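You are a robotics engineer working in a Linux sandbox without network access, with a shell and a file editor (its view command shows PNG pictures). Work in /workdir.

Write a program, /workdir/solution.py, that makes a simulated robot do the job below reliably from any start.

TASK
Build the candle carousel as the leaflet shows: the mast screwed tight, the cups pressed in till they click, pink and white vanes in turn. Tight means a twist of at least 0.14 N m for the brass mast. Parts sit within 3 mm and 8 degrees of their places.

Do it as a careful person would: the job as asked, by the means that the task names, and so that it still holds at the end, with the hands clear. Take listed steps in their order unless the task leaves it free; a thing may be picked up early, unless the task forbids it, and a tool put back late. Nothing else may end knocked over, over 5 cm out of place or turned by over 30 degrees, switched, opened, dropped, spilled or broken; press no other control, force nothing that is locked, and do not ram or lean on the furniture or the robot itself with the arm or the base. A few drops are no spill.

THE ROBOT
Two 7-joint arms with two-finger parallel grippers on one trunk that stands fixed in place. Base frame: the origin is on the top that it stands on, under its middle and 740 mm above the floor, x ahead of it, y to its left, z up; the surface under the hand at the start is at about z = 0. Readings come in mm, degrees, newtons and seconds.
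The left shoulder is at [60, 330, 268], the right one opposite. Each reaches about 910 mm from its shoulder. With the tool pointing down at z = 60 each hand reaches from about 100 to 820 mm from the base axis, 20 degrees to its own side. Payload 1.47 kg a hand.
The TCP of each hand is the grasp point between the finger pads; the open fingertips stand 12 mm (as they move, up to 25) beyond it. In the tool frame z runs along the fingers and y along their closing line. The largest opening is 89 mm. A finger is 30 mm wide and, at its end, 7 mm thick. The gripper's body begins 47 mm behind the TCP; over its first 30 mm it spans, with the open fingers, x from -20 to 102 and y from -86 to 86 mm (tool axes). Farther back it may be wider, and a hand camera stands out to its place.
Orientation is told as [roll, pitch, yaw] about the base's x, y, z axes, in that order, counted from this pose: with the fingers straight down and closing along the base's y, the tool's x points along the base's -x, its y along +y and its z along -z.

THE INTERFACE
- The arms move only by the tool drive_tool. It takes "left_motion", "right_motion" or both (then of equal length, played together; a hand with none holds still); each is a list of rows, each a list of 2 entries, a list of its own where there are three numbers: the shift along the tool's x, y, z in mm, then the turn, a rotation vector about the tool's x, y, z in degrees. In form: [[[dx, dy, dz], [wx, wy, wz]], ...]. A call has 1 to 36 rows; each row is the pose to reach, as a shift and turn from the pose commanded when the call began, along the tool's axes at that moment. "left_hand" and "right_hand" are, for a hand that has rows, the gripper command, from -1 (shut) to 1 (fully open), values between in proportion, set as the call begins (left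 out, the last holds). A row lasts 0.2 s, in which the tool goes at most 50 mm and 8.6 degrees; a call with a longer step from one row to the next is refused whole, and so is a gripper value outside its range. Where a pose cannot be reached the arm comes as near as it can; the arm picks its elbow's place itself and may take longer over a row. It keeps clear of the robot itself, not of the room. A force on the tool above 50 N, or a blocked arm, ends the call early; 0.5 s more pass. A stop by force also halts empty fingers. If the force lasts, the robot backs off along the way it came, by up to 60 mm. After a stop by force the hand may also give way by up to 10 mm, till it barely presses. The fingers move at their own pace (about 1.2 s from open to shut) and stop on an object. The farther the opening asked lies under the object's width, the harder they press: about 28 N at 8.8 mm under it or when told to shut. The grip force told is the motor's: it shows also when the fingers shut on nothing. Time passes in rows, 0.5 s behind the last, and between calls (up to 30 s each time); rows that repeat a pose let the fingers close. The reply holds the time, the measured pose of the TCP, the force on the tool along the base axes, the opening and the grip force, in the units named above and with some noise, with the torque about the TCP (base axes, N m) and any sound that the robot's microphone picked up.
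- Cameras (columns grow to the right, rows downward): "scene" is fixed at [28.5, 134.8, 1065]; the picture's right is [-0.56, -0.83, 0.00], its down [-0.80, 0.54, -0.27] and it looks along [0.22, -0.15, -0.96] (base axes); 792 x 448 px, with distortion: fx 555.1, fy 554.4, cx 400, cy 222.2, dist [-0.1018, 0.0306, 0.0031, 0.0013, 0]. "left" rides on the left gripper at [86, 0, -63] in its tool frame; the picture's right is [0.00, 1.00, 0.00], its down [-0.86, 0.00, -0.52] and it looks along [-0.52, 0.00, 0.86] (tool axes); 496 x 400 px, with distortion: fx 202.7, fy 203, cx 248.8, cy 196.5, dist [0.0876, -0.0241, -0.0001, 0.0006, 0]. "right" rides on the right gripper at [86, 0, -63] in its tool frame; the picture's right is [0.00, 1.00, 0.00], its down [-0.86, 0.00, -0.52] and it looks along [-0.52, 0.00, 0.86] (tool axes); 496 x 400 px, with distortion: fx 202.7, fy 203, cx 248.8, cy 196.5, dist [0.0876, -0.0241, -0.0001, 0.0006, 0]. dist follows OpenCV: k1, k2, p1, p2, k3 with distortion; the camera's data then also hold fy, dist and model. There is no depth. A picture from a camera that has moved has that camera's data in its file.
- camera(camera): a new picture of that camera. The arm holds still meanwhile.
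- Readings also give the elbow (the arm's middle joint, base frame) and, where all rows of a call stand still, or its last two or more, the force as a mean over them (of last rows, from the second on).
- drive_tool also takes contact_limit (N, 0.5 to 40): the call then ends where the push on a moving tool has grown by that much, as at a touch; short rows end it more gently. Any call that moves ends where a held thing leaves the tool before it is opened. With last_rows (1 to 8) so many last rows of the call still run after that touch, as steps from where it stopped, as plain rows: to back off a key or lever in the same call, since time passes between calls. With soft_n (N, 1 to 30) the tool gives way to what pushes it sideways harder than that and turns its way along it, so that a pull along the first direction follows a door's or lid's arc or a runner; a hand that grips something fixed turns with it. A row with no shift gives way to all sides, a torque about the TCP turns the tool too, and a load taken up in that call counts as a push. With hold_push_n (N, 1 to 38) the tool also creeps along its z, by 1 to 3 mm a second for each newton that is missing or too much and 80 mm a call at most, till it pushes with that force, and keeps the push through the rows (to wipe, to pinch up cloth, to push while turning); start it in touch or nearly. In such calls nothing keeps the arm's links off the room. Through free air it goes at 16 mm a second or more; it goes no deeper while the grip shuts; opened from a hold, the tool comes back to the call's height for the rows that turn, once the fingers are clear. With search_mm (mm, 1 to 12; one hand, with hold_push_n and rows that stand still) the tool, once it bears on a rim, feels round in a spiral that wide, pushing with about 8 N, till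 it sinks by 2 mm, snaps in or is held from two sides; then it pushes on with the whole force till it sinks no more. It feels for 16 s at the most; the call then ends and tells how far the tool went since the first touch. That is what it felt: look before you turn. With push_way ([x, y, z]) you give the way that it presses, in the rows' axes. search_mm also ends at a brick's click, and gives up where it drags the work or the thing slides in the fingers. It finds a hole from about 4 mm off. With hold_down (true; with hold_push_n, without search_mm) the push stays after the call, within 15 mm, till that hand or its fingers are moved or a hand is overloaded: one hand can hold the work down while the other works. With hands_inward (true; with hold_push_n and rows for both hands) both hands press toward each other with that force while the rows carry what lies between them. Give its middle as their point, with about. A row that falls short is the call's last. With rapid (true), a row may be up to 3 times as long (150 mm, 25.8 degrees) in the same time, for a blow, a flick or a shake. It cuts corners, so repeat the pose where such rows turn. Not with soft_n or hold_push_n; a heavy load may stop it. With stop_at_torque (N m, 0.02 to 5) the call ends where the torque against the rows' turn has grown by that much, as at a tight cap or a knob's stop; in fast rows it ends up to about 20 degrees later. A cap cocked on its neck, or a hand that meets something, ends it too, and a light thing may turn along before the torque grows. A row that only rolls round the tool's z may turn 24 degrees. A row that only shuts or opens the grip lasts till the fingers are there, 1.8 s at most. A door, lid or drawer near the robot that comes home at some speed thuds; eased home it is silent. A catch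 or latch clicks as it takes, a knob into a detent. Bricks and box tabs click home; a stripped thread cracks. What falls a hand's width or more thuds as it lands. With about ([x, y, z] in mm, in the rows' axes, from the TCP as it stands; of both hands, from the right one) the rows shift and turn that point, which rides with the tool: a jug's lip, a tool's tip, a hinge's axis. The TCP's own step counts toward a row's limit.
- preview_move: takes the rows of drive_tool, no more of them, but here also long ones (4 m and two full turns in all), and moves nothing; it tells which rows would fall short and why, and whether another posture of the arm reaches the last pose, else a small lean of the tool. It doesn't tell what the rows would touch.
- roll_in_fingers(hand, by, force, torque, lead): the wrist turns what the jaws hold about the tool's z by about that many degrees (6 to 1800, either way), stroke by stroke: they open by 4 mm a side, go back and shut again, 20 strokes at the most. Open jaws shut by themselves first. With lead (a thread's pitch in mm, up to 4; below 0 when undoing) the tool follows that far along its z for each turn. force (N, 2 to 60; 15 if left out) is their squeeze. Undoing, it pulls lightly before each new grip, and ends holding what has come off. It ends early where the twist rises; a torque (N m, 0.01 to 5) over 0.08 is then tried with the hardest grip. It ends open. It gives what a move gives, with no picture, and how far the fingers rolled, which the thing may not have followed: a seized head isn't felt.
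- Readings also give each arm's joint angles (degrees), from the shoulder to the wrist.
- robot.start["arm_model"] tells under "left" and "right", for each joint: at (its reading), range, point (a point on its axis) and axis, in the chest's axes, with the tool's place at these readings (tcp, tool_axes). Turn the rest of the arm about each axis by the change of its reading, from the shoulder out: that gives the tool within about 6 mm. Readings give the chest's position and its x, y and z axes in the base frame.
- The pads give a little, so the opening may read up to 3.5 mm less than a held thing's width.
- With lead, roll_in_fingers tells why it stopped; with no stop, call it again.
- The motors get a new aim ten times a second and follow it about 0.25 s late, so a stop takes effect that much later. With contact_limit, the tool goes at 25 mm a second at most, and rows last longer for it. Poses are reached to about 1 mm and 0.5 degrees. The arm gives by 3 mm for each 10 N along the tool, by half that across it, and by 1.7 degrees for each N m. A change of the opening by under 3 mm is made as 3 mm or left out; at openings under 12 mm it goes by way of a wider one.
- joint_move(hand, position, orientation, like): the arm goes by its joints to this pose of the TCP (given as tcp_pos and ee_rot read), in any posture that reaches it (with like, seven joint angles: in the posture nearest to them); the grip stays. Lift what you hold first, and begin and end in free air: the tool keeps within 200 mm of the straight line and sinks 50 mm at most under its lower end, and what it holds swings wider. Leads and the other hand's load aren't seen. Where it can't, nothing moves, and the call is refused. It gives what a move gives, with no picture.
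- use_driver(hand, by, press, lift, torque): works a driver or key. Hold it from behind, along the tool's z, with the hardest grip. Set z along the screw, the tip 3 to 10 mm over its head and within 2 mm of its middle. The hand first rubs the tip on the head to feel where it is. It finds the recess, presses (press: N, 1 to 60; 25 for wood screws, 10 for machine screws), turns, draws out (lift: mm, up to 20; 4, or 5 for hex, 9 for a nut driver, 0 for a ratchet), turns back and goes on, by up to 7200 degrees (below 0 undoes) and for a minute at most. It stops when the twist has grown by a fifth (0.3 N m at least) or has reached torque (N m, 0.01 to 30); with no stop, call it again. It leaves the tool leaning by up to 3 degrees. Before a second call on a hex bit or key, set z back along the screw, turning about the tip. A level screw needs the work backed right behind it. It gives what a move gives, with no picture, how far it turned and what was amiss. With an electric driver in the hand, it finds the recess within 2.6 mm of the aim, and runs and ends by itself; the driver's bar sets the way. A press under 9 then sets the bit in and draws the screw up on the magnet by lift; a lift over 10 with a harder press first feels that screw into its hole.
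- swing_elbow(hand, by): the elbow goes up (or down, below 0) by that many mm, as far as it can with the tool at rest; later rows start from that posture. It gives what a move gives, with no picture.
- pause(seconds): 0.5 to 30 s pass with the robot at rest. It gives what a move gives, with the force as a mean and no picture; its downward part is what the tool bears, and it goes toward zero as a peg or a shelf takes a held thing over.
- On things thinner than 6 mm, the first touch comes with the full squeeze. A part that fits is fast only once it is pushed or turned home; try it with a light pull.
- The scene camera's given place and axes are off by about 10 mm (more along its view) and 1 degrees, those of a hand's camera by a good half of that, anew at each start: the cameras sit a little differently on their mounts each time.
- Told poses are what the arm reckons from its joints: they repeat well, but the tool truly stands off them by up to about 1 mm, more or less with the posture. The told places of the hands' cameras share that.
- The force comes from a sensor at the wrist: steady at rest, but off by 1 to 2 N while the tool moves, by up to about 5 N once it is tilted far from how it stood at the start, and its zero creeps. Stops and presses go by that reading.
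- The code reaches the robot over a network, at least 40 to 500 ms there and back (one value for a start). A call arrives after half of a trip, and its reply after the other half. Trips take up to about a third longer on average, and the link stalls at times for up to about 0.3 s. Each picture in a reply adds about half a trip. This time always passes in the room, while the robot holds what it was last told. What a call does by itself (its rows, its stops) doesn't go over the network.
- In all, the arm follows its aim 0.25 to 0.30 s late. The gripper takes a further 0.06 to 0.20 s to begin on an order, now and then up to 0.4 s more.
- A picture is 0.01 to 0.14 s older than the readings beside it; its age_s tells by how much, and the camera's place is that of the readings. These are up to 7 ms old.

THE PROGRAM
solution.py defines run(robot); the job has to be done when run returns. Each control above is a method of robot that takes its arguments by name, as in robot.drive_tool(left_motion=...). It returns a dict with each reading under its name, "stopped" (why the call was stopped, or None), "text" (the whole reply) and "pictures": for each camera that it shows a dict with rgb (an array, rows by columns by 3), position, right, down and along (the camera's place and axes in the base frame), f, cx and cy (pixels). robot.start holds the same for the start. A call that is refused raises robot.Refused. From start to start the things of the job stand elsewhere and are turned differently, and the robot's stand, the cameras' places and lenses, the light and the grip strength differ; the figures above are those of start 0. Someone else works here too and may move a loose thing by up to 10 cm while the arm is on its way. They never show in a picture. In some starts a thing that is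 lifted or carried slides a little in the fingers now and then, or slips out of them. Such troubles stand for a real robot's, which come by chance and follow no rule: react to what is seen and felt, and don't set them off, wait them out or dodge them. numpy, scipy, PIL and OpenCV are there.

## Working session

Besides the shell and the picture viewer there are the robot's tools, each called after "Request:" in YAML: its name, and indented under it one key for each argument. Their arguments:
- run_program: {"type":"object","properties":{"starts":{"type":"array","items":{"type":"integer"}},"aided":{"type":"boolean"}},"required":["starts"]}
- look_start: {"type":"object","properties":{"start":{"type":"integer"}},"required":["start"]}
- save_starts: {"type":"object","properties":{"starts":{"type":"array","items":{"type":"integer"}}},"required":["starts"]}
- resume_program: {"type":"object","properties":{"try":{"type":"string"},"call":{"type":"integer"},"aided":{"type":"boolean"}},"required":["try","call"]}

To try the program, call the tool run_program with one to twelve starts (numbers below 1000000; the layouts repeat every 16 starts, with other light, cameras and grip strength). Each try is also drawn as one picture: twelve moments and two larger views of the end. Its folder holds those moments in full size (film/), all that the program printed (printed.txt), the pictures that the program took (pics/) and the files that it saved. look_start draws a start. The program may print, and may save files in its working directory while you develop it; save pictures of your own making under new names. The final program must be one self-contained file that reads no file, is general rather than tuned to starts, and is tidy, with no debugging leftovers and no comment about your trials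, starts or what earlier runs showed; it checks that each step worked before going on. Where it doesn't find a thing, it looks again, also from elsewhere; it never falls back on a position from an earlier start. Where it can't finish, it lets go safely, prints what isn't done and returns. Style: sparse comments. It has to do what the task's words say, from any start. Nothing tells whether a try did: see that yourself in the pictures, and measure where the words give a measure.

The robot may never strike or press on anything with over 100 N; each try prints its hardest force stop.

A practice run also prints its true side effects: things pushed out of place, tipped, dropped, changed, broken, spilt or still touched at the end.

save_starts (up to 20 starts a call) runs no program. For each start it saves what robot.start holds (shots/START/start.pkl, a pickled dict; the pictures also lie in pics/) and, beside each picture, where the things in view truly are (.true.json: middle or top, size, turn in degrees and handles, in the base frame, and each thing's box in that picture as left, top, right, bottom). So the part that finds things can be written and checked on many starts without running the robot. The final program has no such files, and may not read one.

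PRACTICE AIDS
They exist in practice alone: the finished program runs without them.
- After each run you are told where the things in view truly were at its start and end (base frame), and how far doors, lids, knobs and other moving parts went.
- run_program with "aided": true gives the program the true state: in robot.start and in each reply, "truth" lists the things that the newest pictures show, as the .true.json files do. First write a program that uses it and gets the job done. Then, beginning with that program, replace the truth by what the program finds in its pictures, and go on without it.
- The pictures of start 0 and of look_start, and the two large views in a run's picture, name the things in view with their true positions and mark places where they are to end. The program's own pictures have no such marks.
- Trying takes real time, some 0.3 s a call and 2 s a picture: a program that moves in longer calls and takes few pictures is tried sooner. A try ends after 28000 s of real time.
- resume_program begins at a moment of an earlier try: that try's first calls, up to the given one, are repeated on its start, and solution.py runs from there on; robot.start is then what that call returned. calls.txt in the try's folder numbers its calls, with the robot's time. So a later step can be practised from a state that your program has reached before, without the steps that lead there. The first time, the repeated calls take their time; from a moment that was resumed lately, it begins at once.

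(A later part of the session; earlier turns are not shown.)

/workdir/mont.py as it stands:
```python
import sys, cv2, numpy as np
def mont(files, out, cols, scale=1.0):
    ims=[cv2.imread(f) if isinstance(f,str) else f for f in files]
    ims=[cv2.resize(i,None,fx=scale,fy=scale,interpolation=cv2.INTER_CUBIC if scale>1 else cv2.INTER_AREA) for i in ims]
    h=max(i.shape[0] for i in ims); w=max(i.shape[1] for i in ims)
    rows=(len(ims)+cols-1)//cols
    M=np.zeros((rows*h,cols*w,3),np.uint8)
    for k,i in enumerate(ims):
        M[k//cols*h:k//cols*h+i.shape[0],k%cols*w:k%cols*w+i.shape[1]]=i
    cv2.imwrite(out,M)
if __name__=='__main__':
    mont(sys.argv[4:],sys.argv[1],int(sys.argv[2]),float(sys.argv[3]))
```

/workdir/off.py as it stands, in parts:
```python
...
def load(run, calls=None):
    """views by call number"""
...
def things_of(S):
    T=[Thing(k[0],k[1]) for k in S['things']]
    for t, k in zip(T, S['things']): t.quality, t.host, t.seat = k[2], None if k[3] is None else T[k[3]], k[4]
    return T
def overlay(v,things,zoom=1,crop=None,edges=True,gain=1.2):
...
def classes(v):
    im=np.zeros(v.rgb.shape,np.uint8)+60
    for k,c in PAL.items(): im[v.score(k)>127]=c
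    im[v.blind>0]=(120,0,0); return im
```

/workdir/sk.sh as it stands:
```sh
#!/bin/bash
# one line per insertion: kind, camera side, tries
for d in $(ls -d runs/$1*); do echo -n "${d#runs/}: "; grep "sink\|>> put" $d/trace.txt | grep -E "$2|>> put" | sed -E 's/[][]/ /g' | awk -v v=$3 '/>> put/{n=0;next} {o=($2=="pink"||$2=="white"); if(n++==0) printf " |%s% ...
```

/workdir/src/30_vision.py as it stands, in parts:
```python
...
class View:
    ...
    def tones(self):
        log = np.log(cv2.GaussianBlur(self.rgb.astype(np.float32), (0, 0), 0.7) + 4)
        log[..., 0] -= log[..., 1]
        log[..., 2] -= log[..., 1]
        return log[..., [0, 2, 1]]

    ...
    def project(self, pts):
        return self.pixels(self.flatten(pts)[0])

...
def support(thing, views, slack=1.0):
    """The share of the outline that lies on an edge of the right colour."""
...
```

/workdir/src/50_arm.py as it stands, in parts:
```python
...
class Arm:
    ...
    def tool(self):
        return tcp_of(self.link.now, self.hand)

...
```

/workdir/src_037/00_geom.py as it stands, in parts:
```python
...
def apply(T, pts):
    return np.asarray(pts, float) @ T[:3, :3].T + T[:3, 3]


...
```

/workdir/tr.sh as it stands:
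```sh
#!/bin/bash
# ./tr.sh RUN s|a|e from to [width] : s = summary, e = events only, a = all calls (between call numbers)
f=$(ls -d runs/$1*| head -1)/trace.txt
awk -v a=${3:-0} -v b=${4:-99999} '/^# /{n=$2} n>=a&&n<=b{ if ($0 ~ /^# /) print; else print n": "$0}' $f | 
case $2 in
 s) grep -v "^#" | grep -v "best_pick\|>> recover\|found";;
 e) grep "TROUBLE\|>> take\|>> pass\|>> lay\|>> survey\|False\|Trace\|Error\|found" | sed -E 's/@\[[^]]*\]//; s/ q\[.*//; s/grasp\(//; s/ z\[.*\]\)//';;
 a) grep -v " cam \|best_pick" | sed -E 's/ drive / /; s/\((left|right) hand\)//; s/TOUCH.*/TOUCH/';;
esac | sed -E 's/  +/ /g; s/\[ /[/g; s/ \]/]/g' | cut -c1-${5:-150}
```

Request:
run_program:
  starts: [0,1,2,3,5,6]
  aided: true

```text
start 0: the program ran to its end; ended at 3505 s after 1957 calls; force stops 3, the hardest at 73 N; side effects: carousel candle is still touched; picture: runs/039_start0/film.png
truly, at the start (base frame, mm): carousel base middle [322.0, 78.0, 17.0], turned -104.0 degrees; toadstool deck middle [377.0, 364.0, 28.0], turned -92.0 degrees; red chime candle middle [276.0, 389.0, 39.0], turned -92.0 degrees; red chime candle middle [274.0, 349.0, 39.0], turned -92.0 degrees; red chime candle middle [273.0, 309.0, 39.0], turned -92.0 degrees; red chime candle middle [272.0, 269.0, 39.0], turned -92.0 degrees; rotor hub middle [229.0, -141.0, 46.0], turned -90.0 degrees; pink vane middle [429.0, -81.0, 31.0], turned -90.0 degrees; white vane middle [146.0, -131.0, 8.0], turned 101.0 degrees; pink vane middle [180.0, -35.0, 17.0], turned -72.0 degrees; white vane middle [263.0, -276.0, 15.0], turned -69.0 degrees; pink vane middle [317.0, -192.0, 24.0], turned 138.0 degrees; white vane middle [485.0, -201.0, 8.0], turned -138.0 degrees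; brass mast middle [380.0, 276.0, 92.0], turned -92.0 degrees; brass candle cup middle [100.0, 198.0, 13.0], turned -85.0 degrees; brass candle cup middle [142.0, 436.0, 13.0], turned 97.0 degrees
truly, at the end (base frame, mm): carousel base middle [335.0, 65.0, 17.0], turned -116.0 degrees; toadstool deck middle [335.0, 65.0, 68.0], turned -175.0 degrees; red chime candle middle [321.0, -648.0, 396.0], turned -153.0 degrees; red chime candle middle [280.0, 46.0, 62.0], turned 81.0 degrees; red chime candle middle [316.0, 120.0, 62.0], turned -175.0 degrees; rotor hub middle [334.0, 65.0, 192.0], turned -81.0 degrees; pink vane middle [287.0, 27.0, 202.0], turned -141.0 degrees; white vane middle [277.0, 86.0, 201.0], turned 159.0 degrees; pink vane middle [390.0, 43.0, 205.0], turned -21.0 degrees; white vane middle [381.0, 103.0, 204.0], turned 39.0 degrees; pink vane middle [324.0, 125.0, 202.0], turned 99.0 degrees; white vane middle [341.0, 5.0, 205.0], turned -85.0 degrees; brass candle cup middle [280.0, 46.0, 26.0], turned -131.0 degrees; brass candle cup middle [354.0, 10.0, 26.0], turned -25.0 degrees; brass candle cup middle [316.0, 119.0, 26.0], turned 18.0 degrees; tin batch leaflet middle [588.0, -690.0, 133.0], turned -90.0 degrees
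Setback: the white vane does not go in.
Setback: the white vane does not go in.
Setback: the right arm finds no free way.
Setback: the right arm finds no free way.
Setback: the pink vane does not go in.
Setback: the right arm finds no free way.
Setback: the carousel is not where it was.
Setback: the white vane is not seen in its place.
Setback: no white vane is found where it can be taken.
Setback: no white vane is found where it can be taken.
Setback: the candle is not seen in its place.
Setback: the left arm was stopped: stopped in row 3 (left hand): the held thing left the tool; the commanded pose is now the measured one.
Setback: the carousel is not where it was.
Not done: mount a candle, look the carousel over.
calls 1957 pics 353 cpu 313 left 2

start 1: the program ran to its end; ended at 1671 s after 898 calls; force stops 0; side effects: none; picture: runs/039_start1/film.png
truly, at the start (base frame, mm): carousel base middle [334.0, 61.0, 17.0], turned -88.0 degrees; toadstool deck middle [378.0, 304.0, 28.0], turned -90.0 degrees; red chime candle middle [276.0, 326.0, 39.0], turned -90.0 degrees; red chime candle middle [276.0, 286.0, 39.0], turned -90.0 degrees; red chime candle middle [276.0, 246.0, 39.0], turned -90.0 degrees; red chime candle middle [276.0, 206.0, 39.0], turned -90.0 degrees; rotor hub middle [89.0, -153.0, 34.0], turned 99.0 degrees; pink vane middle [351.0, -95.0, 19.0], turned 87.0 degrees; white vane middle [182.0, -63.0, 18.0], turned -75.0 degrees; pink vane middle [241.0, -229.0, 24.0], turned 60.0 degrees; white vane middle [178.0, 37.0, 8.0], turned 11.0 degrees; pink vane middle [493.0, -254.0, 8.0], turned -130.0 degrees; white vane middle [327.0, -337.0, 11.0], turned -45.0 degrees; brass mast middle [384.0, 217.0,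 92.0], turned -90.0 degrees; brass candle cup middle [220.0, 325.0, 16.0], turned -90.0 degrees; brass candle cup middle [454.0, 76.0, 13.0], turned -39.0 degrees
truly, at the end (base frame, mm): carousel base middle [337.0, 57.0, 17.0], turned -137.0 degrees; toadstool deck middle [337.0, 57.0, 68.0], turned -138.0 degrees; red chime candle middle [279.0, 59.0, 62.0], turned -114.0 degrees; red chime candle middle [335.0, -1.0, 62.0], turned 172.0 degrees; red chime candle middle [338.0, 115.0, 62.0], turned -127.0 degrees; rotor hub middle [337.0, 56.0, 192.0], turned 64.0 degrees; pink vane middle [397.0, 59.0, 203.0], turned 4.0 degrees; white vane middle [277.0, 51.0, 203.0], turned -176.0 degrees; pink vane middle [310.0, 1.0, 201.0], turned -116.0 degrees; white vane middle [178.0, 37.0, 8.0], turned 11.0 degrees; pink vane middle [481.0, -264.0, 12.0], turned -148.0 degrees; white vane middle [372.0, 6.0, 201.0], turned -54.0 degrees; brass mast middle [337.0, 57.0, 102.0], turned 99.0 degrees; brass candle cup middle [335.0, -1.0, 26.0], turned -168.0 degrees; brass candle cup middle [395.0, 55.0, 26.0], turned -70.0 degrees; brass candle cup middle [279.0, 58.0, 26.0], turned -138.0 degrees
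Setback: the pink vane left the fingers.
Setback: the right arm finds no free way.
Setback: the right arm finds no free way.
Setback: the right arm finds no free way.
Setback: the right arm finds no free way.
Setback: the right arm finds no free way.
Setback: the right arm finds no free way.
Not done: mount a pink vane, mount a white vane, look the carousel over.
calls 898 pics 151 cpu 154 left 3

start 2: the program ran to its end; ended at 2787 s after 1678 calls; force stops 1, the hardest at 50 N; side effects: none; picture: runs/039_start2/film.png
truly, at the start (base frame, mm): carousel base middle [383.0, 442.0, 17.0], turned -9.0 degrees; toadstool deck middle [445.0, 754.0, 28.0], turned -87.0 degrees; red chime candle middle [342.0, 770.0, 39.0], turned -87.0 degrees; red chime candle middle [345.0, 730.0, 39.0], turned -87.0 degrees; red chime candle middle [347.0, 690.0, 39.0], turned -87.0 degrees; red chime candle middle [349.0, 651.0, 39.0], turned -87.0 degrees; rotor hub middle [195.0, 199.0, 34.0], turned 134.0 degrees; pink vane middle [199.0, 338.0, 8.0], turned -134.0 degrees; white vane middle [183.0, 534.0, 12.0], turned 162.0 degrees; pink vane middle [558.0, 118.0, 9.0], turned -123.0 degrees; white vane middle [407.0, 38.0, 15.0], turned -160.0 degrees; pink vane middle [520.0, 335.0, 8.0], turned 100.0 degrees; white vane middle [532.0, 83.0, 21.0], turned -55.0 degrees; brass mast middle [456.0, 666.0, 92.0], turned -87.0 degrees; brass candle cup middle [88.0, 635.0, 13.0], turned -96.0 degrees; brass candle cup middle [124.0, 479.0, 13.0], turned 172.0 degrees
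truly, at the end (base frame, mm): carousel base middle [387.0, 442.0, 17.0], turned -40.0 degrees; toadstool deck middle [388.0, 443.0, 68.0], turned -157.0 degrees; red chime candle middle [393.0, 385.0, 62.0], turned 81.0 degrees; red chime candle middle [382.0, 500.0, 62.0], turned 83.0 degrees; red chime candle middle [445.0, 448.0, 62.0], turned 5.0 degrees; red chime candle middle [330.0, 437.0, 62.0], turned 160.0 degrees; rotor hub middle [387.0, 442.0, 192.0], turned -155.0 degrees; pink vane middle [332.0, 416.0, 201.0], turned -155.0 degrees; white vane middle [380.0, 382.0, 202.0], turned -97.0 degrees; pink vane middle [392.0, 502.0, 205.0], turned 85.0 degrees; white vane middle [337.0, 476.0, 203.0], turned 145.0 degrees; pink vane middle [520.0, 335.0, 8.0], turned 100.0 degrees; white vane middle [442.0, 467.0, 205.0], turned 25.0 degrees; brass mast middle [387.0, 442.0, 102.0], turned -13.0 degrees; brass candle cup middle [329.0, 437.0, 26.0], turned 170.0 degrees; brass candle cup middle [382.0, 500.0, 26.0], turned 123.0 degrees
Setback: the cup has been moved.
Setback: the cup does not click.
Setback: the candle is not where it was.
Setback: the hands find no place to meet.
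Setback: the hands find no place to meet.
Setback: the hands find no place to meet.
Setback: the white vane does not go in.
Setback: no pink vane is found where it can be taken.
Setback: no pink vane is found where it can be taken.
Setback: no pink vane is found where it can be taken.
Setback: no pink vane is found where it can be taken.
Setback: no pink vane is found where it can be taken.
Setback: no pink vane is found where it can be taken.
Setback: no pink vane is found where it can be taken.
Not done: mount a pink vane, look the carousel over.
calls 1678 pics 326 cpu 280 left 2

start 3: the program ran to its end; ended at 2784 s after 1621 calls; force stops 0; side effects: none; picture: runs/039_start3/film.png
truly, at the start (base frame, mm): carousel base middle [413.0, 22.0, 17.0], turned -175.0 degrees; toadstool deck middle [436.0, 292.0, 28.0], turned -92.0 degrees; red chime candle middle [335.0, 317.0, 39.0], turned -92.0 degrees; red chime candle middle [334.0, 277.0, 39.0], turned -92.0 degrees; red chime candle middle [333.0, 237.0, 39.0], turned -92.0 degrees; red chime candle middle [331.0, 197.0, 39.0], turned -92.0 degrees; rotor hub middle [553.0, -287.0, 34.0], turned 104.0 degrees; pink vane middle [416.0, -275.0, 24.0], turned -169.0 degrees; white vane middle [598.0, -212.0, 8.0], turned -21.0 degrees; pink vane middle [244.0, -320.0, 16.0], turned -134.0 degrees; white vane middle [213.0, -95.0, 12.0], turned -144.0 degrees; pink vane middle [331.0, -201.0, 20.0], turned 52.0 degrees; white vane middle [333.0, -344.0, 8.0], turned -128.0 degrees; brass mast middle [440.0, 204.0, 92.0], turned -92.0 degrees; brass candle cup middle [291.0, 405.0, 13.0], turned 56.0 degrees; brass candle cup middle [225.0, -6.0, 13.0], turned -47.0 degrees
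truly, at the end (base frame, mm): carousel base middle [431.0, 27.0, 17.0], turned 178.0 degrees; toadstool deck middle [431.0, 27.0, 68.0], turned -123.0 degrees; red chime candle middle [389.0, -12.0, 62.0], turned 96.0 degrees; red chime candle middle [474.0, 66.0, 62.0], turned -138.0 degrees; red chime candle middle [392.0, 70.0, 62.0], turned 141.0 degrees; rotor hub middle [430.0, 27.0, 192.0], turned 24.0 degrees; pink vane middle [485.0, 52.0, 205.0], turned 24.0 degrees; white vane middle [375.0, 3.0, 202.0], turned -156.0 degrees; pink vane middle [381.0, 63.0, 201.0], turned 144.0 degrees; white vane middle [437.0, 87.0, 202.0], turned 83.0 degrees; pink vane middle [423.0, -33.0, 204.0], turned -96.0 degrees; white vane middle [333.0, -344.0, 8.0], turned -128.0 degrees; brass mast middle [431.0, 27.0, 102.0], turned -126.0 degrees; brass candle cup middle [474.0, 66.0, 26.0], turned -12.0 degrees; brass candle cup middle [392.0, 69.0, 26.0], turned -167.0 degrees; brass candle cup middle [389.0, -13.0, 26.0], turned 56.0 degrees
Setback: the cup does not click.
Setback: the cup does not click.
Setback: the cup does not click.
Setback: the cup does not click.
Setback: the cup does not click.
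Setback: no white vane is found where it can be taken.
Setback: no white vane is found where it can be taken.
Setback: no white vane is found where it can be taken.
Setback: no white vane is found where it can be taken.
Setback: no white vane is found where it can be taken.
Setback: no white vane is found where it can be taken.
Setback: no white vane is found where it can be taken.
Not done: mount a white vane, look the carousel over.
calls 1621 pics 296 cpu 241 left 2

start 5: the program ran to its end; ended at 1876 s after 1119 calls; force stops 0; side effects: none; picture: runs/039_start5/film.png
truly, at the start (base frame, mm): carousel base middle [357.0, 45.0, 17.0], turned -90.0 degrees; toadstool deck middle [452.0, 319.0, 28.0], turned -91.0 degrees; red chime candle middle [350.0, 342.0, 39.0], turned -91.0 degrees; red chime candle middle [350.0, 302.0, 39.0], turned -91.0 degrees; red chime candle middle [349.0, 262.0, 39.0], turned -91.0 degrees; red chime candle middle [349.0, 222.0, 39.0], turned -91.0 degrees; rotor hub middle [300.0, -313.0, 46.0], turned 96.0 degrees; pink vane middle [498.0, -173.0, 31.0], turned -93.0 degrees; white vane middle [313.0, -103.0, 14.0], turned 166.0 degrees; pink vane middle [528.0, -379.0, 12.0], turned -72.0 degrees; white vane middle [152.0, -158.0, 8.0], turned -162.0 degrees; pink vane middle [506.0, -37.0, 8.0], turned 38.0 degrees; white vane middle [578.0, -304.0, 8.0], turned 17.0 degrees; brass mast middle [457.0, 231.0, 92.0], turned -91.0 degrees; brass candle cup middle [208.0, 105.0, 13.0], turned -72.0 degrees; brass candle cup middle [224.0, -59.0, 13.0], turned 83.0 degrees
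truly, at the end (base frame, mm): carousel base middle [358.0, 45.0, 17.0], turned -90.0 degrees; toadstool deck middle [357.0, 45.0, 68.0], turned -164.0 degrees; red chime candle middle [316.0, 4.0, 62.0], turned -163.0 degrees; red chime candle middle [399.0, 86.0, 62.0], turned 22.0 degrees; red chime candle middle [317.0, 87.0, 62.0], turned 155.0 degrees; red chime candle middle [399.0, 4.0, 62.0], turned -16.0 degrees; rotor hub middle [358.0, 45.0, 192.0], turned 47.0 degrees; pink vane middle [341.0, 103.0, 203.0], turned 107.0 degrees; white vane middle [376.0, -13.0, 203.0], turned -73.0 degrees; pink vane middle [417.0, 32.0, 202.0], turned -13.0 degrees; white vane middle [400.0, 89.0, 202.0], turned 47.0 degrees; pink vane middle [317.0, 1.0, 205.0], turned -133.0 degrees; white vane middle [300.0, 60.0, 205.0], turned 166.0 degrees; brass candle cup middle [317.0, 86.0, 26.0], turned 175.0 degrees; brass candle cup middle [398.0, 4.0, 26.0], turned 3.0 degrees; brass candle cup middle [316.0, 4.0, 26.0], turned -143.0 degrees
Setback: the left arm was stopped: stopped in row 8 (left hand): the arm was blocked (forearm on something outside); the commanded pose is now the measured one.
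Setback: the white vane is not seen in its place.
The carousel is built.
calls 1119 pics 209 cpu 167 left 0

start 6: the program ran to its end; ended at 2515 s after 1564 calls; force stops 0; side effects: none; picture: runs/039_start6/film.png
truly, at the start (base frame, mm): carousel base middle [362.0, 33.0, 17.0], turned -87.0 degrees; toadstool deck middle [444.0, 311.0, 28.0], turned -89.0 degrees; red chime candle middle [342.0, 331.0, 39.0], turned -89.0 degrees; red chime candle middle [343.0, 291.0, 39.0], turned -89.0 degrees; red chime candle middle [344.0, 251.0, 39.0], turned -89.0 degrees; red chime candle middle [344.0, 211.0, 39.0], turned -89.0 degrees; rotor hub middle [199.0, -251.0, 34.0], turned -175.0 degrees; pink vane middle [326.0, -202.0, 24.0], turned -136.0 degrees; white vane middle [483.0, -320.0, 14.0], turned -56.0 degrees; pink vane middle [241.0, -6.0, 8.0], turned 82.0 degrees; white vane middle [205.0, -128.0, 14.0], turned 161.0 degrees; pink vane middle [312.0, -355.0, 18.0], turned -17.0 degrees; white vane middle [501.0, -19.0, 8.0], turned 79.0 degrees; brass mast middle [452.0, 223.0, 92.0], turned -89.0 degrees; brass candle cup middle [248.0, 432.0, 13.0], turned 147.0 degrees; brass candle cup middle [182.0, 89.0, 13.0], turned 166.0 degrees
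truly, at the end (base frame, mm): carousel base middle [360.0, 32.0, 17.0], turned -90.0 degrees; toadstool deck middle [360.0, 31.0, 68.0], turned -151.0 degrees; red chime candle middle [319.0, 73.0, 62.0], turned -101.0 degrees; red chime candle middle [319.0, -10.0, 62.0], turned -108.0 degrees; red chime candle middle [401.0, -9.0, 62.0], turned 7.0 degrees; rotor hub middle [360.0, 32.0, 192.0], turned -157.0 degrees; pink vane middle [367.0, 93.0, 202.0], turned 83.0 degrees; white vane middle [353.0, -28.0, 205.0], turned -97.0 degrees; pink vane middle [241.0, -6.0, 8.0], turned 82.0 degrees; white vane middle [311.0, 68.0, 202.0], turned 144.0 degrees; pink vane middle [304.0, 10.0, 203.0], turned -159.0 degrees; white vane middle [415.0, 56.0, 203.0], turned 23.0 degrees; brass candle cup middle [401.0, -9.0, 26.0], turned -62.0 degrees; brass candle cup middle [319.0, 73.0, 26.0], turned -179.0 degrees; brass candle cup middle [319.0, -10.0, 26.0], turned 120.0 degrees; gold votive tin middle [357.0, -518.0, 17.0], turned -90.0 degrees
Setback: the fingers did not close on the pink vane.
Setback: the pink vane does not go in.
Setback: no pink vane is found where it can be taken.
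Setback: no pink vane is found where it can be taken.
Setback: no pink vane is found where it can be taken.
Setback: no pink vane is found where it can be taken.
Setback: no pink vane is found where it can be taken.
Setback: no pink vane is found where it can be taken.
Setback: no pink vane is found where it can be taken.
Setback: no pink vane is found where it can be taken.
Not done: mount a pink vane, look the carousel over.
calls 1564 pics 302 cpu 259 left 2
```

```bash
cd /workdir; for s in 0 1 2 3 5 6; do echo "== $s"; ./sk.sh 039_start$s "." | cut -c1-420; done; grep -h "force\b\|over 50\|blocked" runs/039_start[025]/trace.txt | grep "^#" | cut -c1-200 | head
```

```text
== 0
039_start0:  |mas(0,-1)* |dec(1,0).....* |cup(1,0)* |cup(0,-1)* |cup(1,1)* |cup(0,-1)* |can(-1,0)* |can(-1,0)* |can(-1,0)* |can(1,1)* |hub(1,-1)* |pin(-1,0)* |whi(-1,0)............ |whi(-1,0)........* |pin(-1,0)* |whi(-1,0)............ |whi(-1,0)* |pin(-1,0)............ |pin(-1,0).* |whi(-1,0). |whi(-1,0)....*
== 1
039_start1:  |mas(-1,0)* |dec(1,0)..* |cup(1,0)* |cup(-1,0)* |cup(0,0)* |cup(-1,1)* |can(1,1)* |can(1,0)* |can(-1,0)* |can(1,0)* |hub(1,1)* |pin(-1,0)* |whi(-1,0).......* |pin(-1,0)* |whi(-1,0)*
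== 2
039_start2:  |mas(0,-1)* |dec(0,1)* |cup(0,1)* |cup(-1,-1)* |cup(1,0)* |cup(-1,1).* |cup(-1,1)* |can(-1,0)* |can(-1,1)* |can(1,1).....* |can(1,-1).* |hub(0,-1)* |pin(-1,0).* |whi(-1,0)..........* |pin(-1,0)* |whi(-1,0)* |whi(-1,0)............ |whi(-1,0)........*
== 3
039_start3:  |mas(0,1)* |dec(-1,-1)* |cup(0,1).* |cup(0,-1)* |cup(1,-1)....* |cup(1,-1)* |cup(1,-1)* |cup(0,1)* |cup(-1,0)* |cup(-1,0)* |cup(-1,0)* |can(-1,1)* |can(0,-1)..* |can(-1,-1)..* |can(-1,-1)* |hub(0,1)* |pin(-1,0)* |whi(-1,0).......* |pin(-1,0)..* |whi(-1,0)* |pin(-1,0)*
== 5
039_start5:  |mas(0,1)* |dec(1,0)* |cup(1,1)* |cup(1,0)* |cup(1,0)* |cup(0,1)* |can(-1,1)* |can(-1,1)* |can(1,-1)* |can(1,1)* |hub(1,1)* |pin(-1,0)* |whi(-1,0)* |pin(-1,0)* |whi(-1,0)........* |pin(-1,0)* |whi(-1,0)*
== 6
039_start6:  |mas(0,1)* |dec(-1,-1)* |cup(0,-1)* |cup(0,-1)* |cup(-1,0).* |cup(1,0)* |can(1,-1)* |can(1,1)* |can(1,1)* |can(1,0)...* |hub(1,0)* |pin(-1,0)* |whi(-1,0)* |pin(-1,0)............ |pin(-1,0)..........* |whi(-1,0)* |whi(-1,0)..*
# 86 L roll_ 0 by=1800 force=16 torque=0.05 lead=1.0 t225 [322.9  77.6 146.3] [  0   0 -24] F [-0.8  0.4 -0.1] g 14.0 fingers rolled: 1060.0 strokes: 7
# 87 L roll_ 0 by=1800 force=16 torque=0.05 lead=1.0 t270 [322.9  77.5 144. ] [  0  -1 141] F [-0.8  0.2 -0.1] g 14.0 fingers rolled: 370.0 strokes: 5 stopped: the twist at the wrist rose to the torqu
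# 1621 L drive 4  t2900 [623.9 208.3 379.9] [-8  1 91] F [-1.7  0.4  0.4] g 87.9 stopped in row 4 (left hand): the force on the tool passed i
# 1633 L drive 6  t2927 [613.9 403.3 271.5] [  0 -22 -90] F [-1.2  0.7  0.3] g 87.9 stopped in row 4 (left hand): the force on the tool passed i
# 1634 L drive 11  t2928 [618.3 417.3 262.4] [   7  -18 -101] F [ 2.1 -0.4 -2.4] g 87.9 stopped in row 4 (left hand): the force on the tool passed i
# 86 L roll_ 0 by=1800 force=16 torque=0.05 lead=1.0 t221 [383.1 442.6 144.5] [0 0 0] F [-0.2  0.   0.2] g 14.1 fingers rolled: 1100.0 strokes: 7
# 87 L roll_ 0 by=1800 force=16 torque=0.05 lead=1.0 t258 [382.9 442.9 142.6] [ 0  0 60] F [-0.5 -0.1  0. ] g 14.1 fingers rolled: 316.0 strokes: 4 stopped: the twist at the wrist rose to the torque a
# 398 L drive 8 hold_pu=35 t812 [329.1 437.1  49.8] [   0    0 -145] F [-0.9  0.   1.1] g 18.4 heard: snap stopped in row 7 (left hand): the force on the tool passed i
# 84 L roll_ 0 by=1800 force=16 torque=0.05 lead=1.0 t211 [357.   45.3 144.5] [  0   0 -15] F [ 0.   0.1 -0.3] g 14.0 fingers rolled: 1050.0 strokes: 7
# 85 L roll_ 0 by=1800 force=16 torque=0.05 lead=1.0 t254 [356.6  45.2 142.6] [  0   0 154] F [ 0.1 -0.2 -0.2] g 14.0 fingers rolled: 363.0 strokes: 5 stopped: the twist at the wrist rose to the torqu
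```

```bash
cd /workdir && ./tr.sh 039_start0 e | cut -c1-100 | sed -n '12,80p'
```

```text
522: >> take candle t0 y-0 q0.60 choice(2.7 right w13 tilt0
561: >> take hub t0 y90 q0.90 choice(1.7 right w16 tilt0
602: >> take pink vane t2 y-90 q0.85 choice(1.2 right w12 tilt2
643: >> take white vane t88 y-69 q0.79 choice(15.0 right w12 tilt17
655: >> pass_over right w12
776: !! TROUBLE in put the white vane does not go in
869: >> take pink vane t89 y136 q0.83 choice(12.5 right w2 tilt30
881: >> pass_over right w12
936: >> take white vane t72 y-138 q0.84 choice(13.7 right w12 tilt2
950: >> pass_over right w12
1084: !! TROUBLE in put the white vane does not go in
1117: >> take pink vane t71 y-72 q0.88 choice(23.9 right w2 tilt51
1118: !! TROUBLE in take the right arm finds no free way
1130: >> take pink vane t72 y-73 q0.85 choice(28.2 right w12 tilt16
1149: >> pass_over right w2
1149: !! TROUBLE in pass_over the right arm finds no free way
1152: >> pass_over right w2
1175: >> pass_over left w12
1304: !! TROUBLE in put the pink vane does not go in
1305: >> lay_down right
1316: >> survey
1316: !! TROUBLE in survey the right arm finds no free way
1317: >> survey
1369: found base:0.84 hub:0.58 mast:0.84 cup:0.73 cup:0.70 cup:0.68 cup:0.71 cand:0.64 cand:0.64 can
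1377: >> take pink vane t74 y122 q0.88 choice(16.7 left w2 tilt48
1396: >> pass_over left w12
1457: >> take white vane t73 y101 q0.86 choice(14.6 right w2 tilt47
1471: >> pass_over right w12
1508: track hub t1 y82 q0.34 False TRUE [-1.5 1.5 0.3] t2 y-90
1516: track hub t1 y90 q0.34 False TRUE [-1.8 0.3 0.3] t2 y-90
1516: !! TROUBLE in put the carousel is not where it was
1577: !! TROUBLE in put the white vane is not seen in its place
1577: >> survey
1617: in_place white vane [0.9 -3.2 3.6] [-5.9 3. -1.5] False
1617: in_place white vane [0.9 -3.2 3.6] [-5.9 3. -1.5] False
1654: found base:0.79 hub:0.37 mast:0.84 cup:0.73 cup:0.70 cup:0.68 cup:0.71 cand:0.64 cand:0.64 can
1654: !! TROUBLE in step no white vane is found where it can be taken
1654: >> survey
1699: in_place white vane [1.6 -5.2 0.7] [-8. -1.8 -1.4] False
1699: in_place white vane [1.6 -5.2 0.7] [-8. -1.8 -1.4] False
1741: found base:0.76 hub:0.38 mast:0.84 cup:0.73 cup:0.70 cup:0.68 cup:0.71 cand:0.64 cand:0.64 can
1741: !! TROUBLE in step no white vane is found where it can be taken
1741: >> survey
1785: found base:0.79 hub:0.40 mast:0.84 cup:0.73 cup:0.70 cup:0.68 cup:0.71 cand:0.64 cand:0.64 can
1812: in_place candle [-2.5 2.8 -0.9] [-0. 0. -0.] False
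1812: !! TROUBLE in review the candle is not seen in its place
1812: >> survey
1853: in_place candle [-2.1 4.6 -2.4] [-0. 0. 0.] False
1853: in_place candle [-2.1 4.6 -2.4] [-0. 0. 0.] False
1853: found base:0.82 hub:0.36 mast:0.84 cup:0.73 cup:0.70 cup:0.68 cup:0.71 cand:0.64 cand:0.68 can
1867: >> take candle t0 y33 q0.53 choice(6.9 left w13 tilt48
1869: !! TROUBLE in take the left arm was stopped: stopped in row 3 (left hand): the held thing left
1869: >> survey
1907: found base:0.65 hub:0.42 mast:0.84 cup:0.73 cup:0.70 cup:0.68 cup:0.71 cand:0.64 cand:0.68 can
1918: >> take candle t0 y-13 q0.60 choice(7.7 right w13 tilt48
1939: track cup t0 y-89 q0.73 False TRUE [-9.6 -5. 0.] t0 y-25
1953: track hub t2 y98 q0.42 False TRUE [-0.5 0.9 0.3] t2 y-81
1953: !! TROUBLE in put the carousel is not where it was
1953: >> lay_down right
1953: !! TROUBLE in lay_down the right arm finds no free way
```

View /workdir/runs/039_start0/film.png

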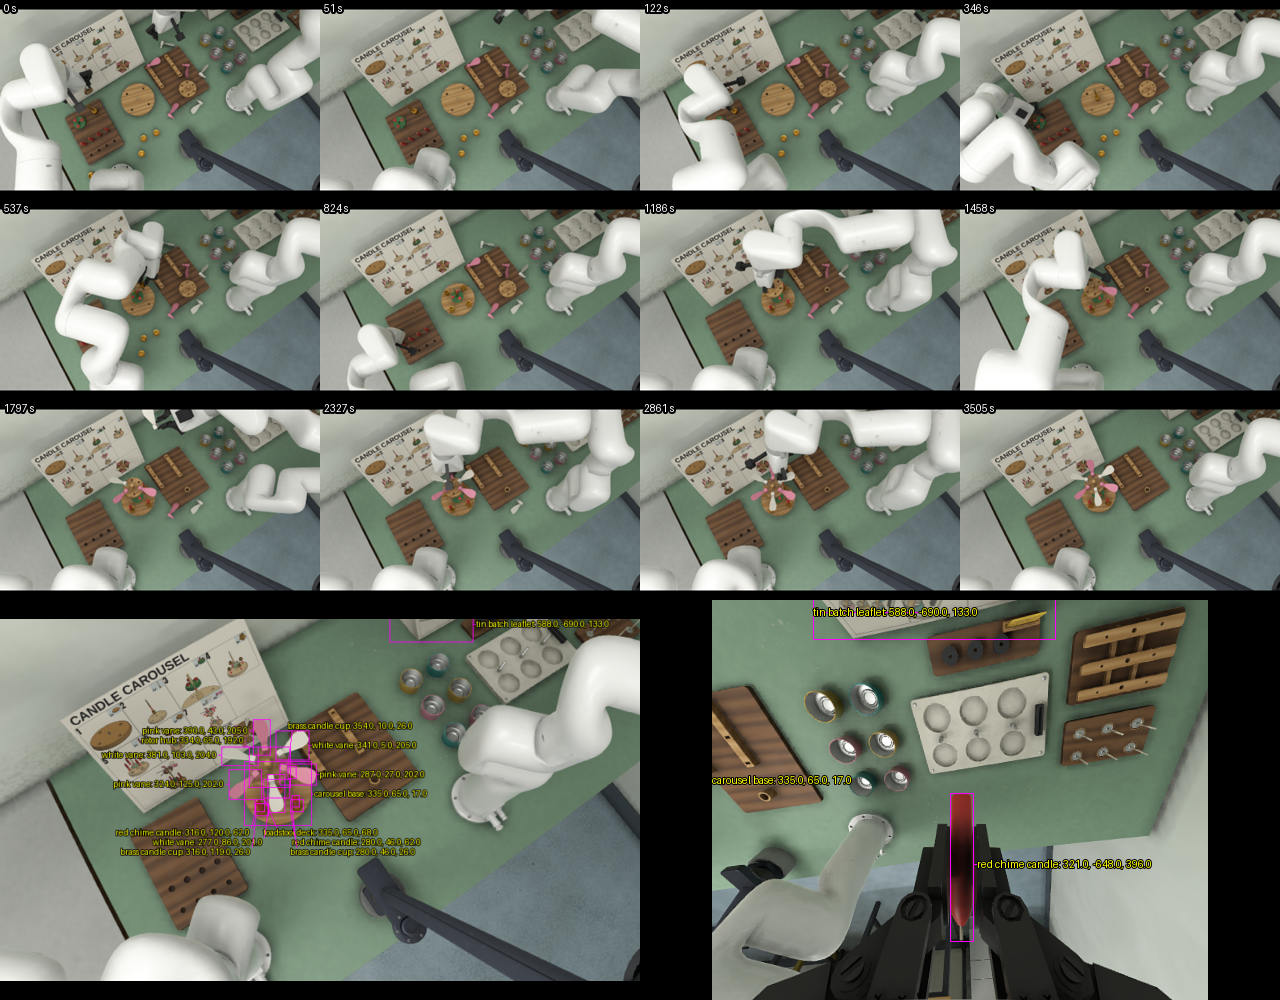

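```bash
cd /workdir && ./tr.sh 039_start0 a 1615 1640 150 | grep "^#" | cut -c1-120 | head -14; ./tr.sh 039_start5 a 0 2000 200 | grep -B4 -A1 "blocked" | cut -c1-150 | head -8; ./tr.sh 039_start0 s 672 790 140 | cut -c1-120 | head -36
```

```text
# 1615 R joint 0 t2873 [242.3 -414.7 340.1] [0 15 -97] F [-1. -0.2 0.8] g 88.5
# 1616 R 3 t2874 [241.8 -414.5 275.6] [0 15 -98] F [-0.8 -0.2 0.2] g 88.5
# 1618 R 15 t2894 [330.4 -650.2 419.8] [0 0 170] F [-0.8 -0.2 0.3] g 88.5
# 1619 L joint 0 t2897 [522.7 493. 421.6] [0 2 140] F [-1.2 0.3 0.3] g 88.8
# 1620 L joint 0 t2899 [606.5 212.6 400.] [0 0 90] F [-1.4 0.7 0.] g 88.8
# 1621 L 4 t2900 [623.9 208.3 379.9] [-8 1 91] F [-1.7 0.4 0.4] g 87.9 stopped in row 4 : the force on the tool passed i
# 1622 L 10 t2904 [570.2 242.4 331.8] [1 1 30] F [-1.2 0.5 0.4] g 87.9
# 1623 L 2 t2905 [572.5 241.8 329.] [0 0 30] F [-1.2 0.4 0.3] g 87.9
# 1625 L 19 t2910 [602.3 301. 327.2] [-1 0 148] F [-11.3 -3.3 -1.7] g 87.9
# 1626 L 2 t2912 [602.1 301.4 327.6] [-1 0 149] F [-17.9 -7.5 -3.1] g 87.9
# 1627 L 14 t2915 [588.6 320.7 332.2] [0 -1 -117] F [-1.5 0.5 0.2] g 87.9
# 1628 L 2 t2917 [584.2 312. 328.] [0 0 -121] F [-1.2 0.1 0.3] g 87.9
# 1629 L 14 t2920 [567.6 324.8 329.1] [0 0 -30] F [-1.3 0.5 0.2] g 87.9
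# 1631 L 2 t2922 [567.5 324.9 339.5] [0 0 -30] F [-1.2 0.7 0.1] g 87.9
586: track white vane@[312.7 -102. 14.2] t109 y165 q0.86 True TRUE [0.3 -1. -0.2] t109 y166
# 587 L 4 contact=5 t1080 [347.6 -99.3 71.1] [4 19 77] F [1.8 0. -0.9] g 22.8
# 588 L 2 contact=5 t1081 [347.5 -100.2 69.5] [4 19 77] F [1.9 0.1 -0.9] g 22.8
# 589 L 2 contact=5 t1082 [346.6 -100.6 67.3] [4 19 76] F [1.9 0.2 -0.9] g 22.8
# 590 L 8 contact=4 t1084 [353. -116. 54.4] [2 20 76] F [1.8 0.1 -0.4] g 22.8 the left forearm leant on something, up to 58 N stopped in row 8 : the a
590: !! TROUBLE in take the left arm was stopped: stopped in row 8 : the arm was blocked (forearm on something outside); the commanded pose is now the
590: >> recover
673: grip [0.8 -0.7 -0.1] [0.2 0.2 0.3] chg 1.0/0.4 q0.00 TRUE [-1.4 -0.8 -0.6] t49 y-1
677: >> put left choice(0.3 left tilt0 q[39 -20 0 135 0 65 -96])
679: grip [0.8 -0.7 -0.1] [0.2 0.2 0.3] chg 0.0/0.0 q0.09 TRUE [-0.3 -2.4 -0.] t0 y45
679: track hub@[322.6 77.2 191.7] t0 y105 q0.76 True TRUE [0.4 -0.2 0.3] t0 y-75
681: grip [0.8 -0.7 -1.1] [0.2 0.2 0.3] chg 1.1/0.0 q0.22 TRUE [-0.1 -2. 0.6] t0 y45
681: track hub@[322.5 77.1 191.7] t0 y105 q0.78 True TRUE [0.5 -0.1 0.3] t0 y-75
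687: sink white vane aim [0. -0.] at [0.4 -0.5 12.8] miss cam [-1. 0.]
689: grip [0.8 -0.7 -0.5] [0.2 0.2 0.3] chg 0.6/0.0 q0.27 TRUE [-0.1 -1.3 0.4] t1 y45
689: track hub@[321.9 76.8 191.7] t1 y105 q0.76 True TRUE [1.1 0.2 0.3] t1 y-75
695: sink white vane aim [-0.2 0.5] at [0.2 0.1 13.4] miss cam [-1. 0.]
697: grip [0.8 -0.7 -1.2] [0.2 0.2 0.3] chg 0.7/0.0 q0.24 TRUE [0.1 -1.6 1.] t1 y45
697: track hub@[322.5 77.1 191.7] t1 y105 q0.76 True TRUE [0.5 -0.1 0.3] t0 y-75
703: sink white vane aim [-1. -0.] at [-0.9 -0.4 12.8] miss cam [-1. 0.]
705: grip [0.8 -0.7 -1.2] [0.2 0.2 0.3] chg 0.0/0.0 q0.21 TRUE [-0.5 -1.8 0.6] t1 y44
705: track hub@[322.4 77.2 191.7] t1 y104 q0.78 True TRUE [0.6 -0.2 0.3] t0 y-76
711: sink white vane aim [-0.5 1.] at [-0.5 0.4 12.7] miss cam [-1. 0.]
713: grip [0.8 -0.7 -1.2] [0.2 0.2 0.3] chg 0.0/0.0 q0.31 TRUE [0. -1.7 0.7] t1 y44
713: track hub@[322.6 77.4 191.7] t1 y104 q0.77 True TRUE [0.4 -0.4 0.3] t0 y-76
719: sink white vane aim [0.8 1.] at [0.9 0.8 12.5] miss cam [-1. 0.]
721: grip [0.8 -0.7 -1.2] [0.2 0.2 0.3] chg 0.0/0.0 q0.24 TRUE [0.3 -2.3 0.3] t1 y43
721: track hub@[322.1 77. 191.7] t1 y104 q0.76 True TRUE [0.9 0. 0.3] t1 y-76
727: sink white vane aim [-0.2 1.5] at [0.8 1.6 12.2] miss cam [-1. 0.]
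729: grip [0.8 -0.7 -1.1] [0.2 0.2 0.3] chg 0.1/0.0 q0.23 TRUE [-0.7 -1.9 0.1] t1 y44
729: track hub@[321.7 76.5 191.7] t1 y105 q0.76 True TRUE [0.3 0.5 0.3] t2 y-75
735: sink white vane aim [0. -1.5] at [0.3 -1.5 12.7] miss cam [-1. 0.]
737: grip [0.8 -0.7 -1.1] [0.2 0.2 0.3] chg 0.0/0.0 q0.19 TRUE [-0.3 -2.2 0.2] t1 y44
737: track hub@[322.7 76.9 191.7] t1 y104 q0.77 True TRUE [0.3 0.1 0.3] t0 y-76
743: sink white vane aim [-0.7 1.2] at [-0.4 0.6 12.5] miss cam [-1. 0.]
745: grip [0.8 -0.7 -1.2] [0.2 0.2 0.3] chg 0.1/0.0 q0.21 TRUE [-0.7 -1.6 0.5] t1 y43
745: track hub@[323.1 77.4 191.7] t2 y103 q0.75 True TRUE [0.9 -0.4 0.3] t2 y-77
751: sink white vane aim [1.5 -0.5] at [1.5 -0.8 10.8] miss cam [-1. 0.]
753: grip [0.8 -0.7 -1.3] [0.2 0.2 0.3] chg 0.2/0.0 q0.21 TRUE [-0.1 -1.5 0.8] t1 y43
753: track hub@[322.3 77.1 191.7] t1 y101 q0.77 True TRUE [0.7 -0.1 0.3] t0 y-79
759: sink white vane aim [-1.5 0.7] at [-0.6 0.6 12.9] miss cam [-1. 0.]
761: grip [0.8 -0.7 -1.3] [0.2 0.2 0.3] chg 0.0/0.0 q0.14 TRUE [-0.4 -2.1 1.] t1 y40
761: track hub@[322.5 77.5 191.7] t1 y101 q0.79 True TRUE [0.5 -0.5 0.3] t0 y-79
```

```bash
cd /workdir && cat > t53.py <<'E'
exec(open('off.py').read())
# held-vane crops: run:call,...
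ims=[]
for item in sys.argv[1].split(','):
    run,k=item.split(':'); k=int(k)
    SS,V=load(run,[k]); v=V[k]
    key=max(x for x in SS if x!='end' and x<k); T=things_of(SS[key]); a=[x for x in SS[key]['arms'] if x[4]][0]; t=T[a[4]]; t.T=v.tool@inv(a[6])
    c=apply(t.T,[0,0,0]); r=34
    im=overlay(v,[t],5,(c,r)); o=np.clip(np.round(v.project(c)-r),0,v.size-2*r).astype(int)
    cl=cv2.resize(classes(v)[o[1]:o[1]+2*r,o[0]:o[0]+2*r],None,fx=5,fy=5,interpolation=0)
    u=np.round(v.project(apply(t.T,[[-4,0,-7],[-6,0,4]]))).astype(int); print(item,t.kind,'%.2f'%support(t,[v]),[(v.tones()-v.cast)[y,x] for x,y in u])
    ims.append(np.vstack([im,cl]))
cv2.imwrite('v/a.png',np.hstack(ims))
E
for s in 1 2 3 5 6; do grep -A3 ">> put" runs/039_start$s/trace.txt >/dev/null; ./tr.sh 039_start$s s | grep -B2 "sink .* vane" | grep "grip" | awk '{print $1}' | tr -d ':' | tr '\n' ' ' | cut -c1-200; echo; done; python t53.py 039_start0:681,039_start0:713,039_start0:1195
```

```text
598 668 676 684 692 700 708 716 724 790 863 

781 789 856 864 872 880 888 896 904 912 920 928 936 1074 1139 1221 1229 1237 1245 1253 1261 1269 1277 1285 1293 1301 1309 1320 1328 1336 1344 1352 1360 1368 1376 1384 

892 962 970 978 986 994 1002 1010 1018 1086 1094 1102 1172 1239 

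560 685 758 817 825 833 841 849 857 865 873 881 961 1028 

620 690 882 890 898 906 914 922 930 938 946 954 962 970 981 989 997 1005 1013 1021 1029 1037 1045 1053 1061 1142 1251 1259 1267 

039_start0:681 white vane 0.13 [array([ 0.19,  0.02, -0.12], dtype=float32), array([ 0.25,  0.04, -0.19], dtype=float32)]
039_start0:713 white vane 0.21 [array([ 0.21,  0.03, -0.17], dtype=float32), array([ 0.23,  0.04, -0.26], dtype=float32)]Traceback (most recent call last):
  File "/workdir/t53.py", line 6, in <module>
    SS,V=load(run,[k]); v=V[k]
                          ~^^^
KeyError: 1195
```

```bash
cd /workdir && python t53.py 039_start0:681,039_start2:1229,039_start3:970,039_start6:890
```

```text
039_start0:681 white vane 0.13 [array([ 0.19,  0.02, -0.12], dtype=float32), array([ 0.25,  0.04, -0.19], dtype=float32)]
039_start2:1229 white vane 0.07 [array([ 0.29,  0.01, -0.35], dtype=float32), array([ 0.24,  0.03, -0.33], dtype=float32)]
039_start3:970 white vane 0.00 [array([ 0.27,  0.  , -0.46], dtype=float32), array([ 0.2 , -0.01, -0.42], dtype=float32)]
039_start6:890 pink vane 0.28 [array([ 0.64,  0.19, -0.59], dtype=float32), array([ 0.7 ,  0.24, -0.59], dtype=float32)]
```

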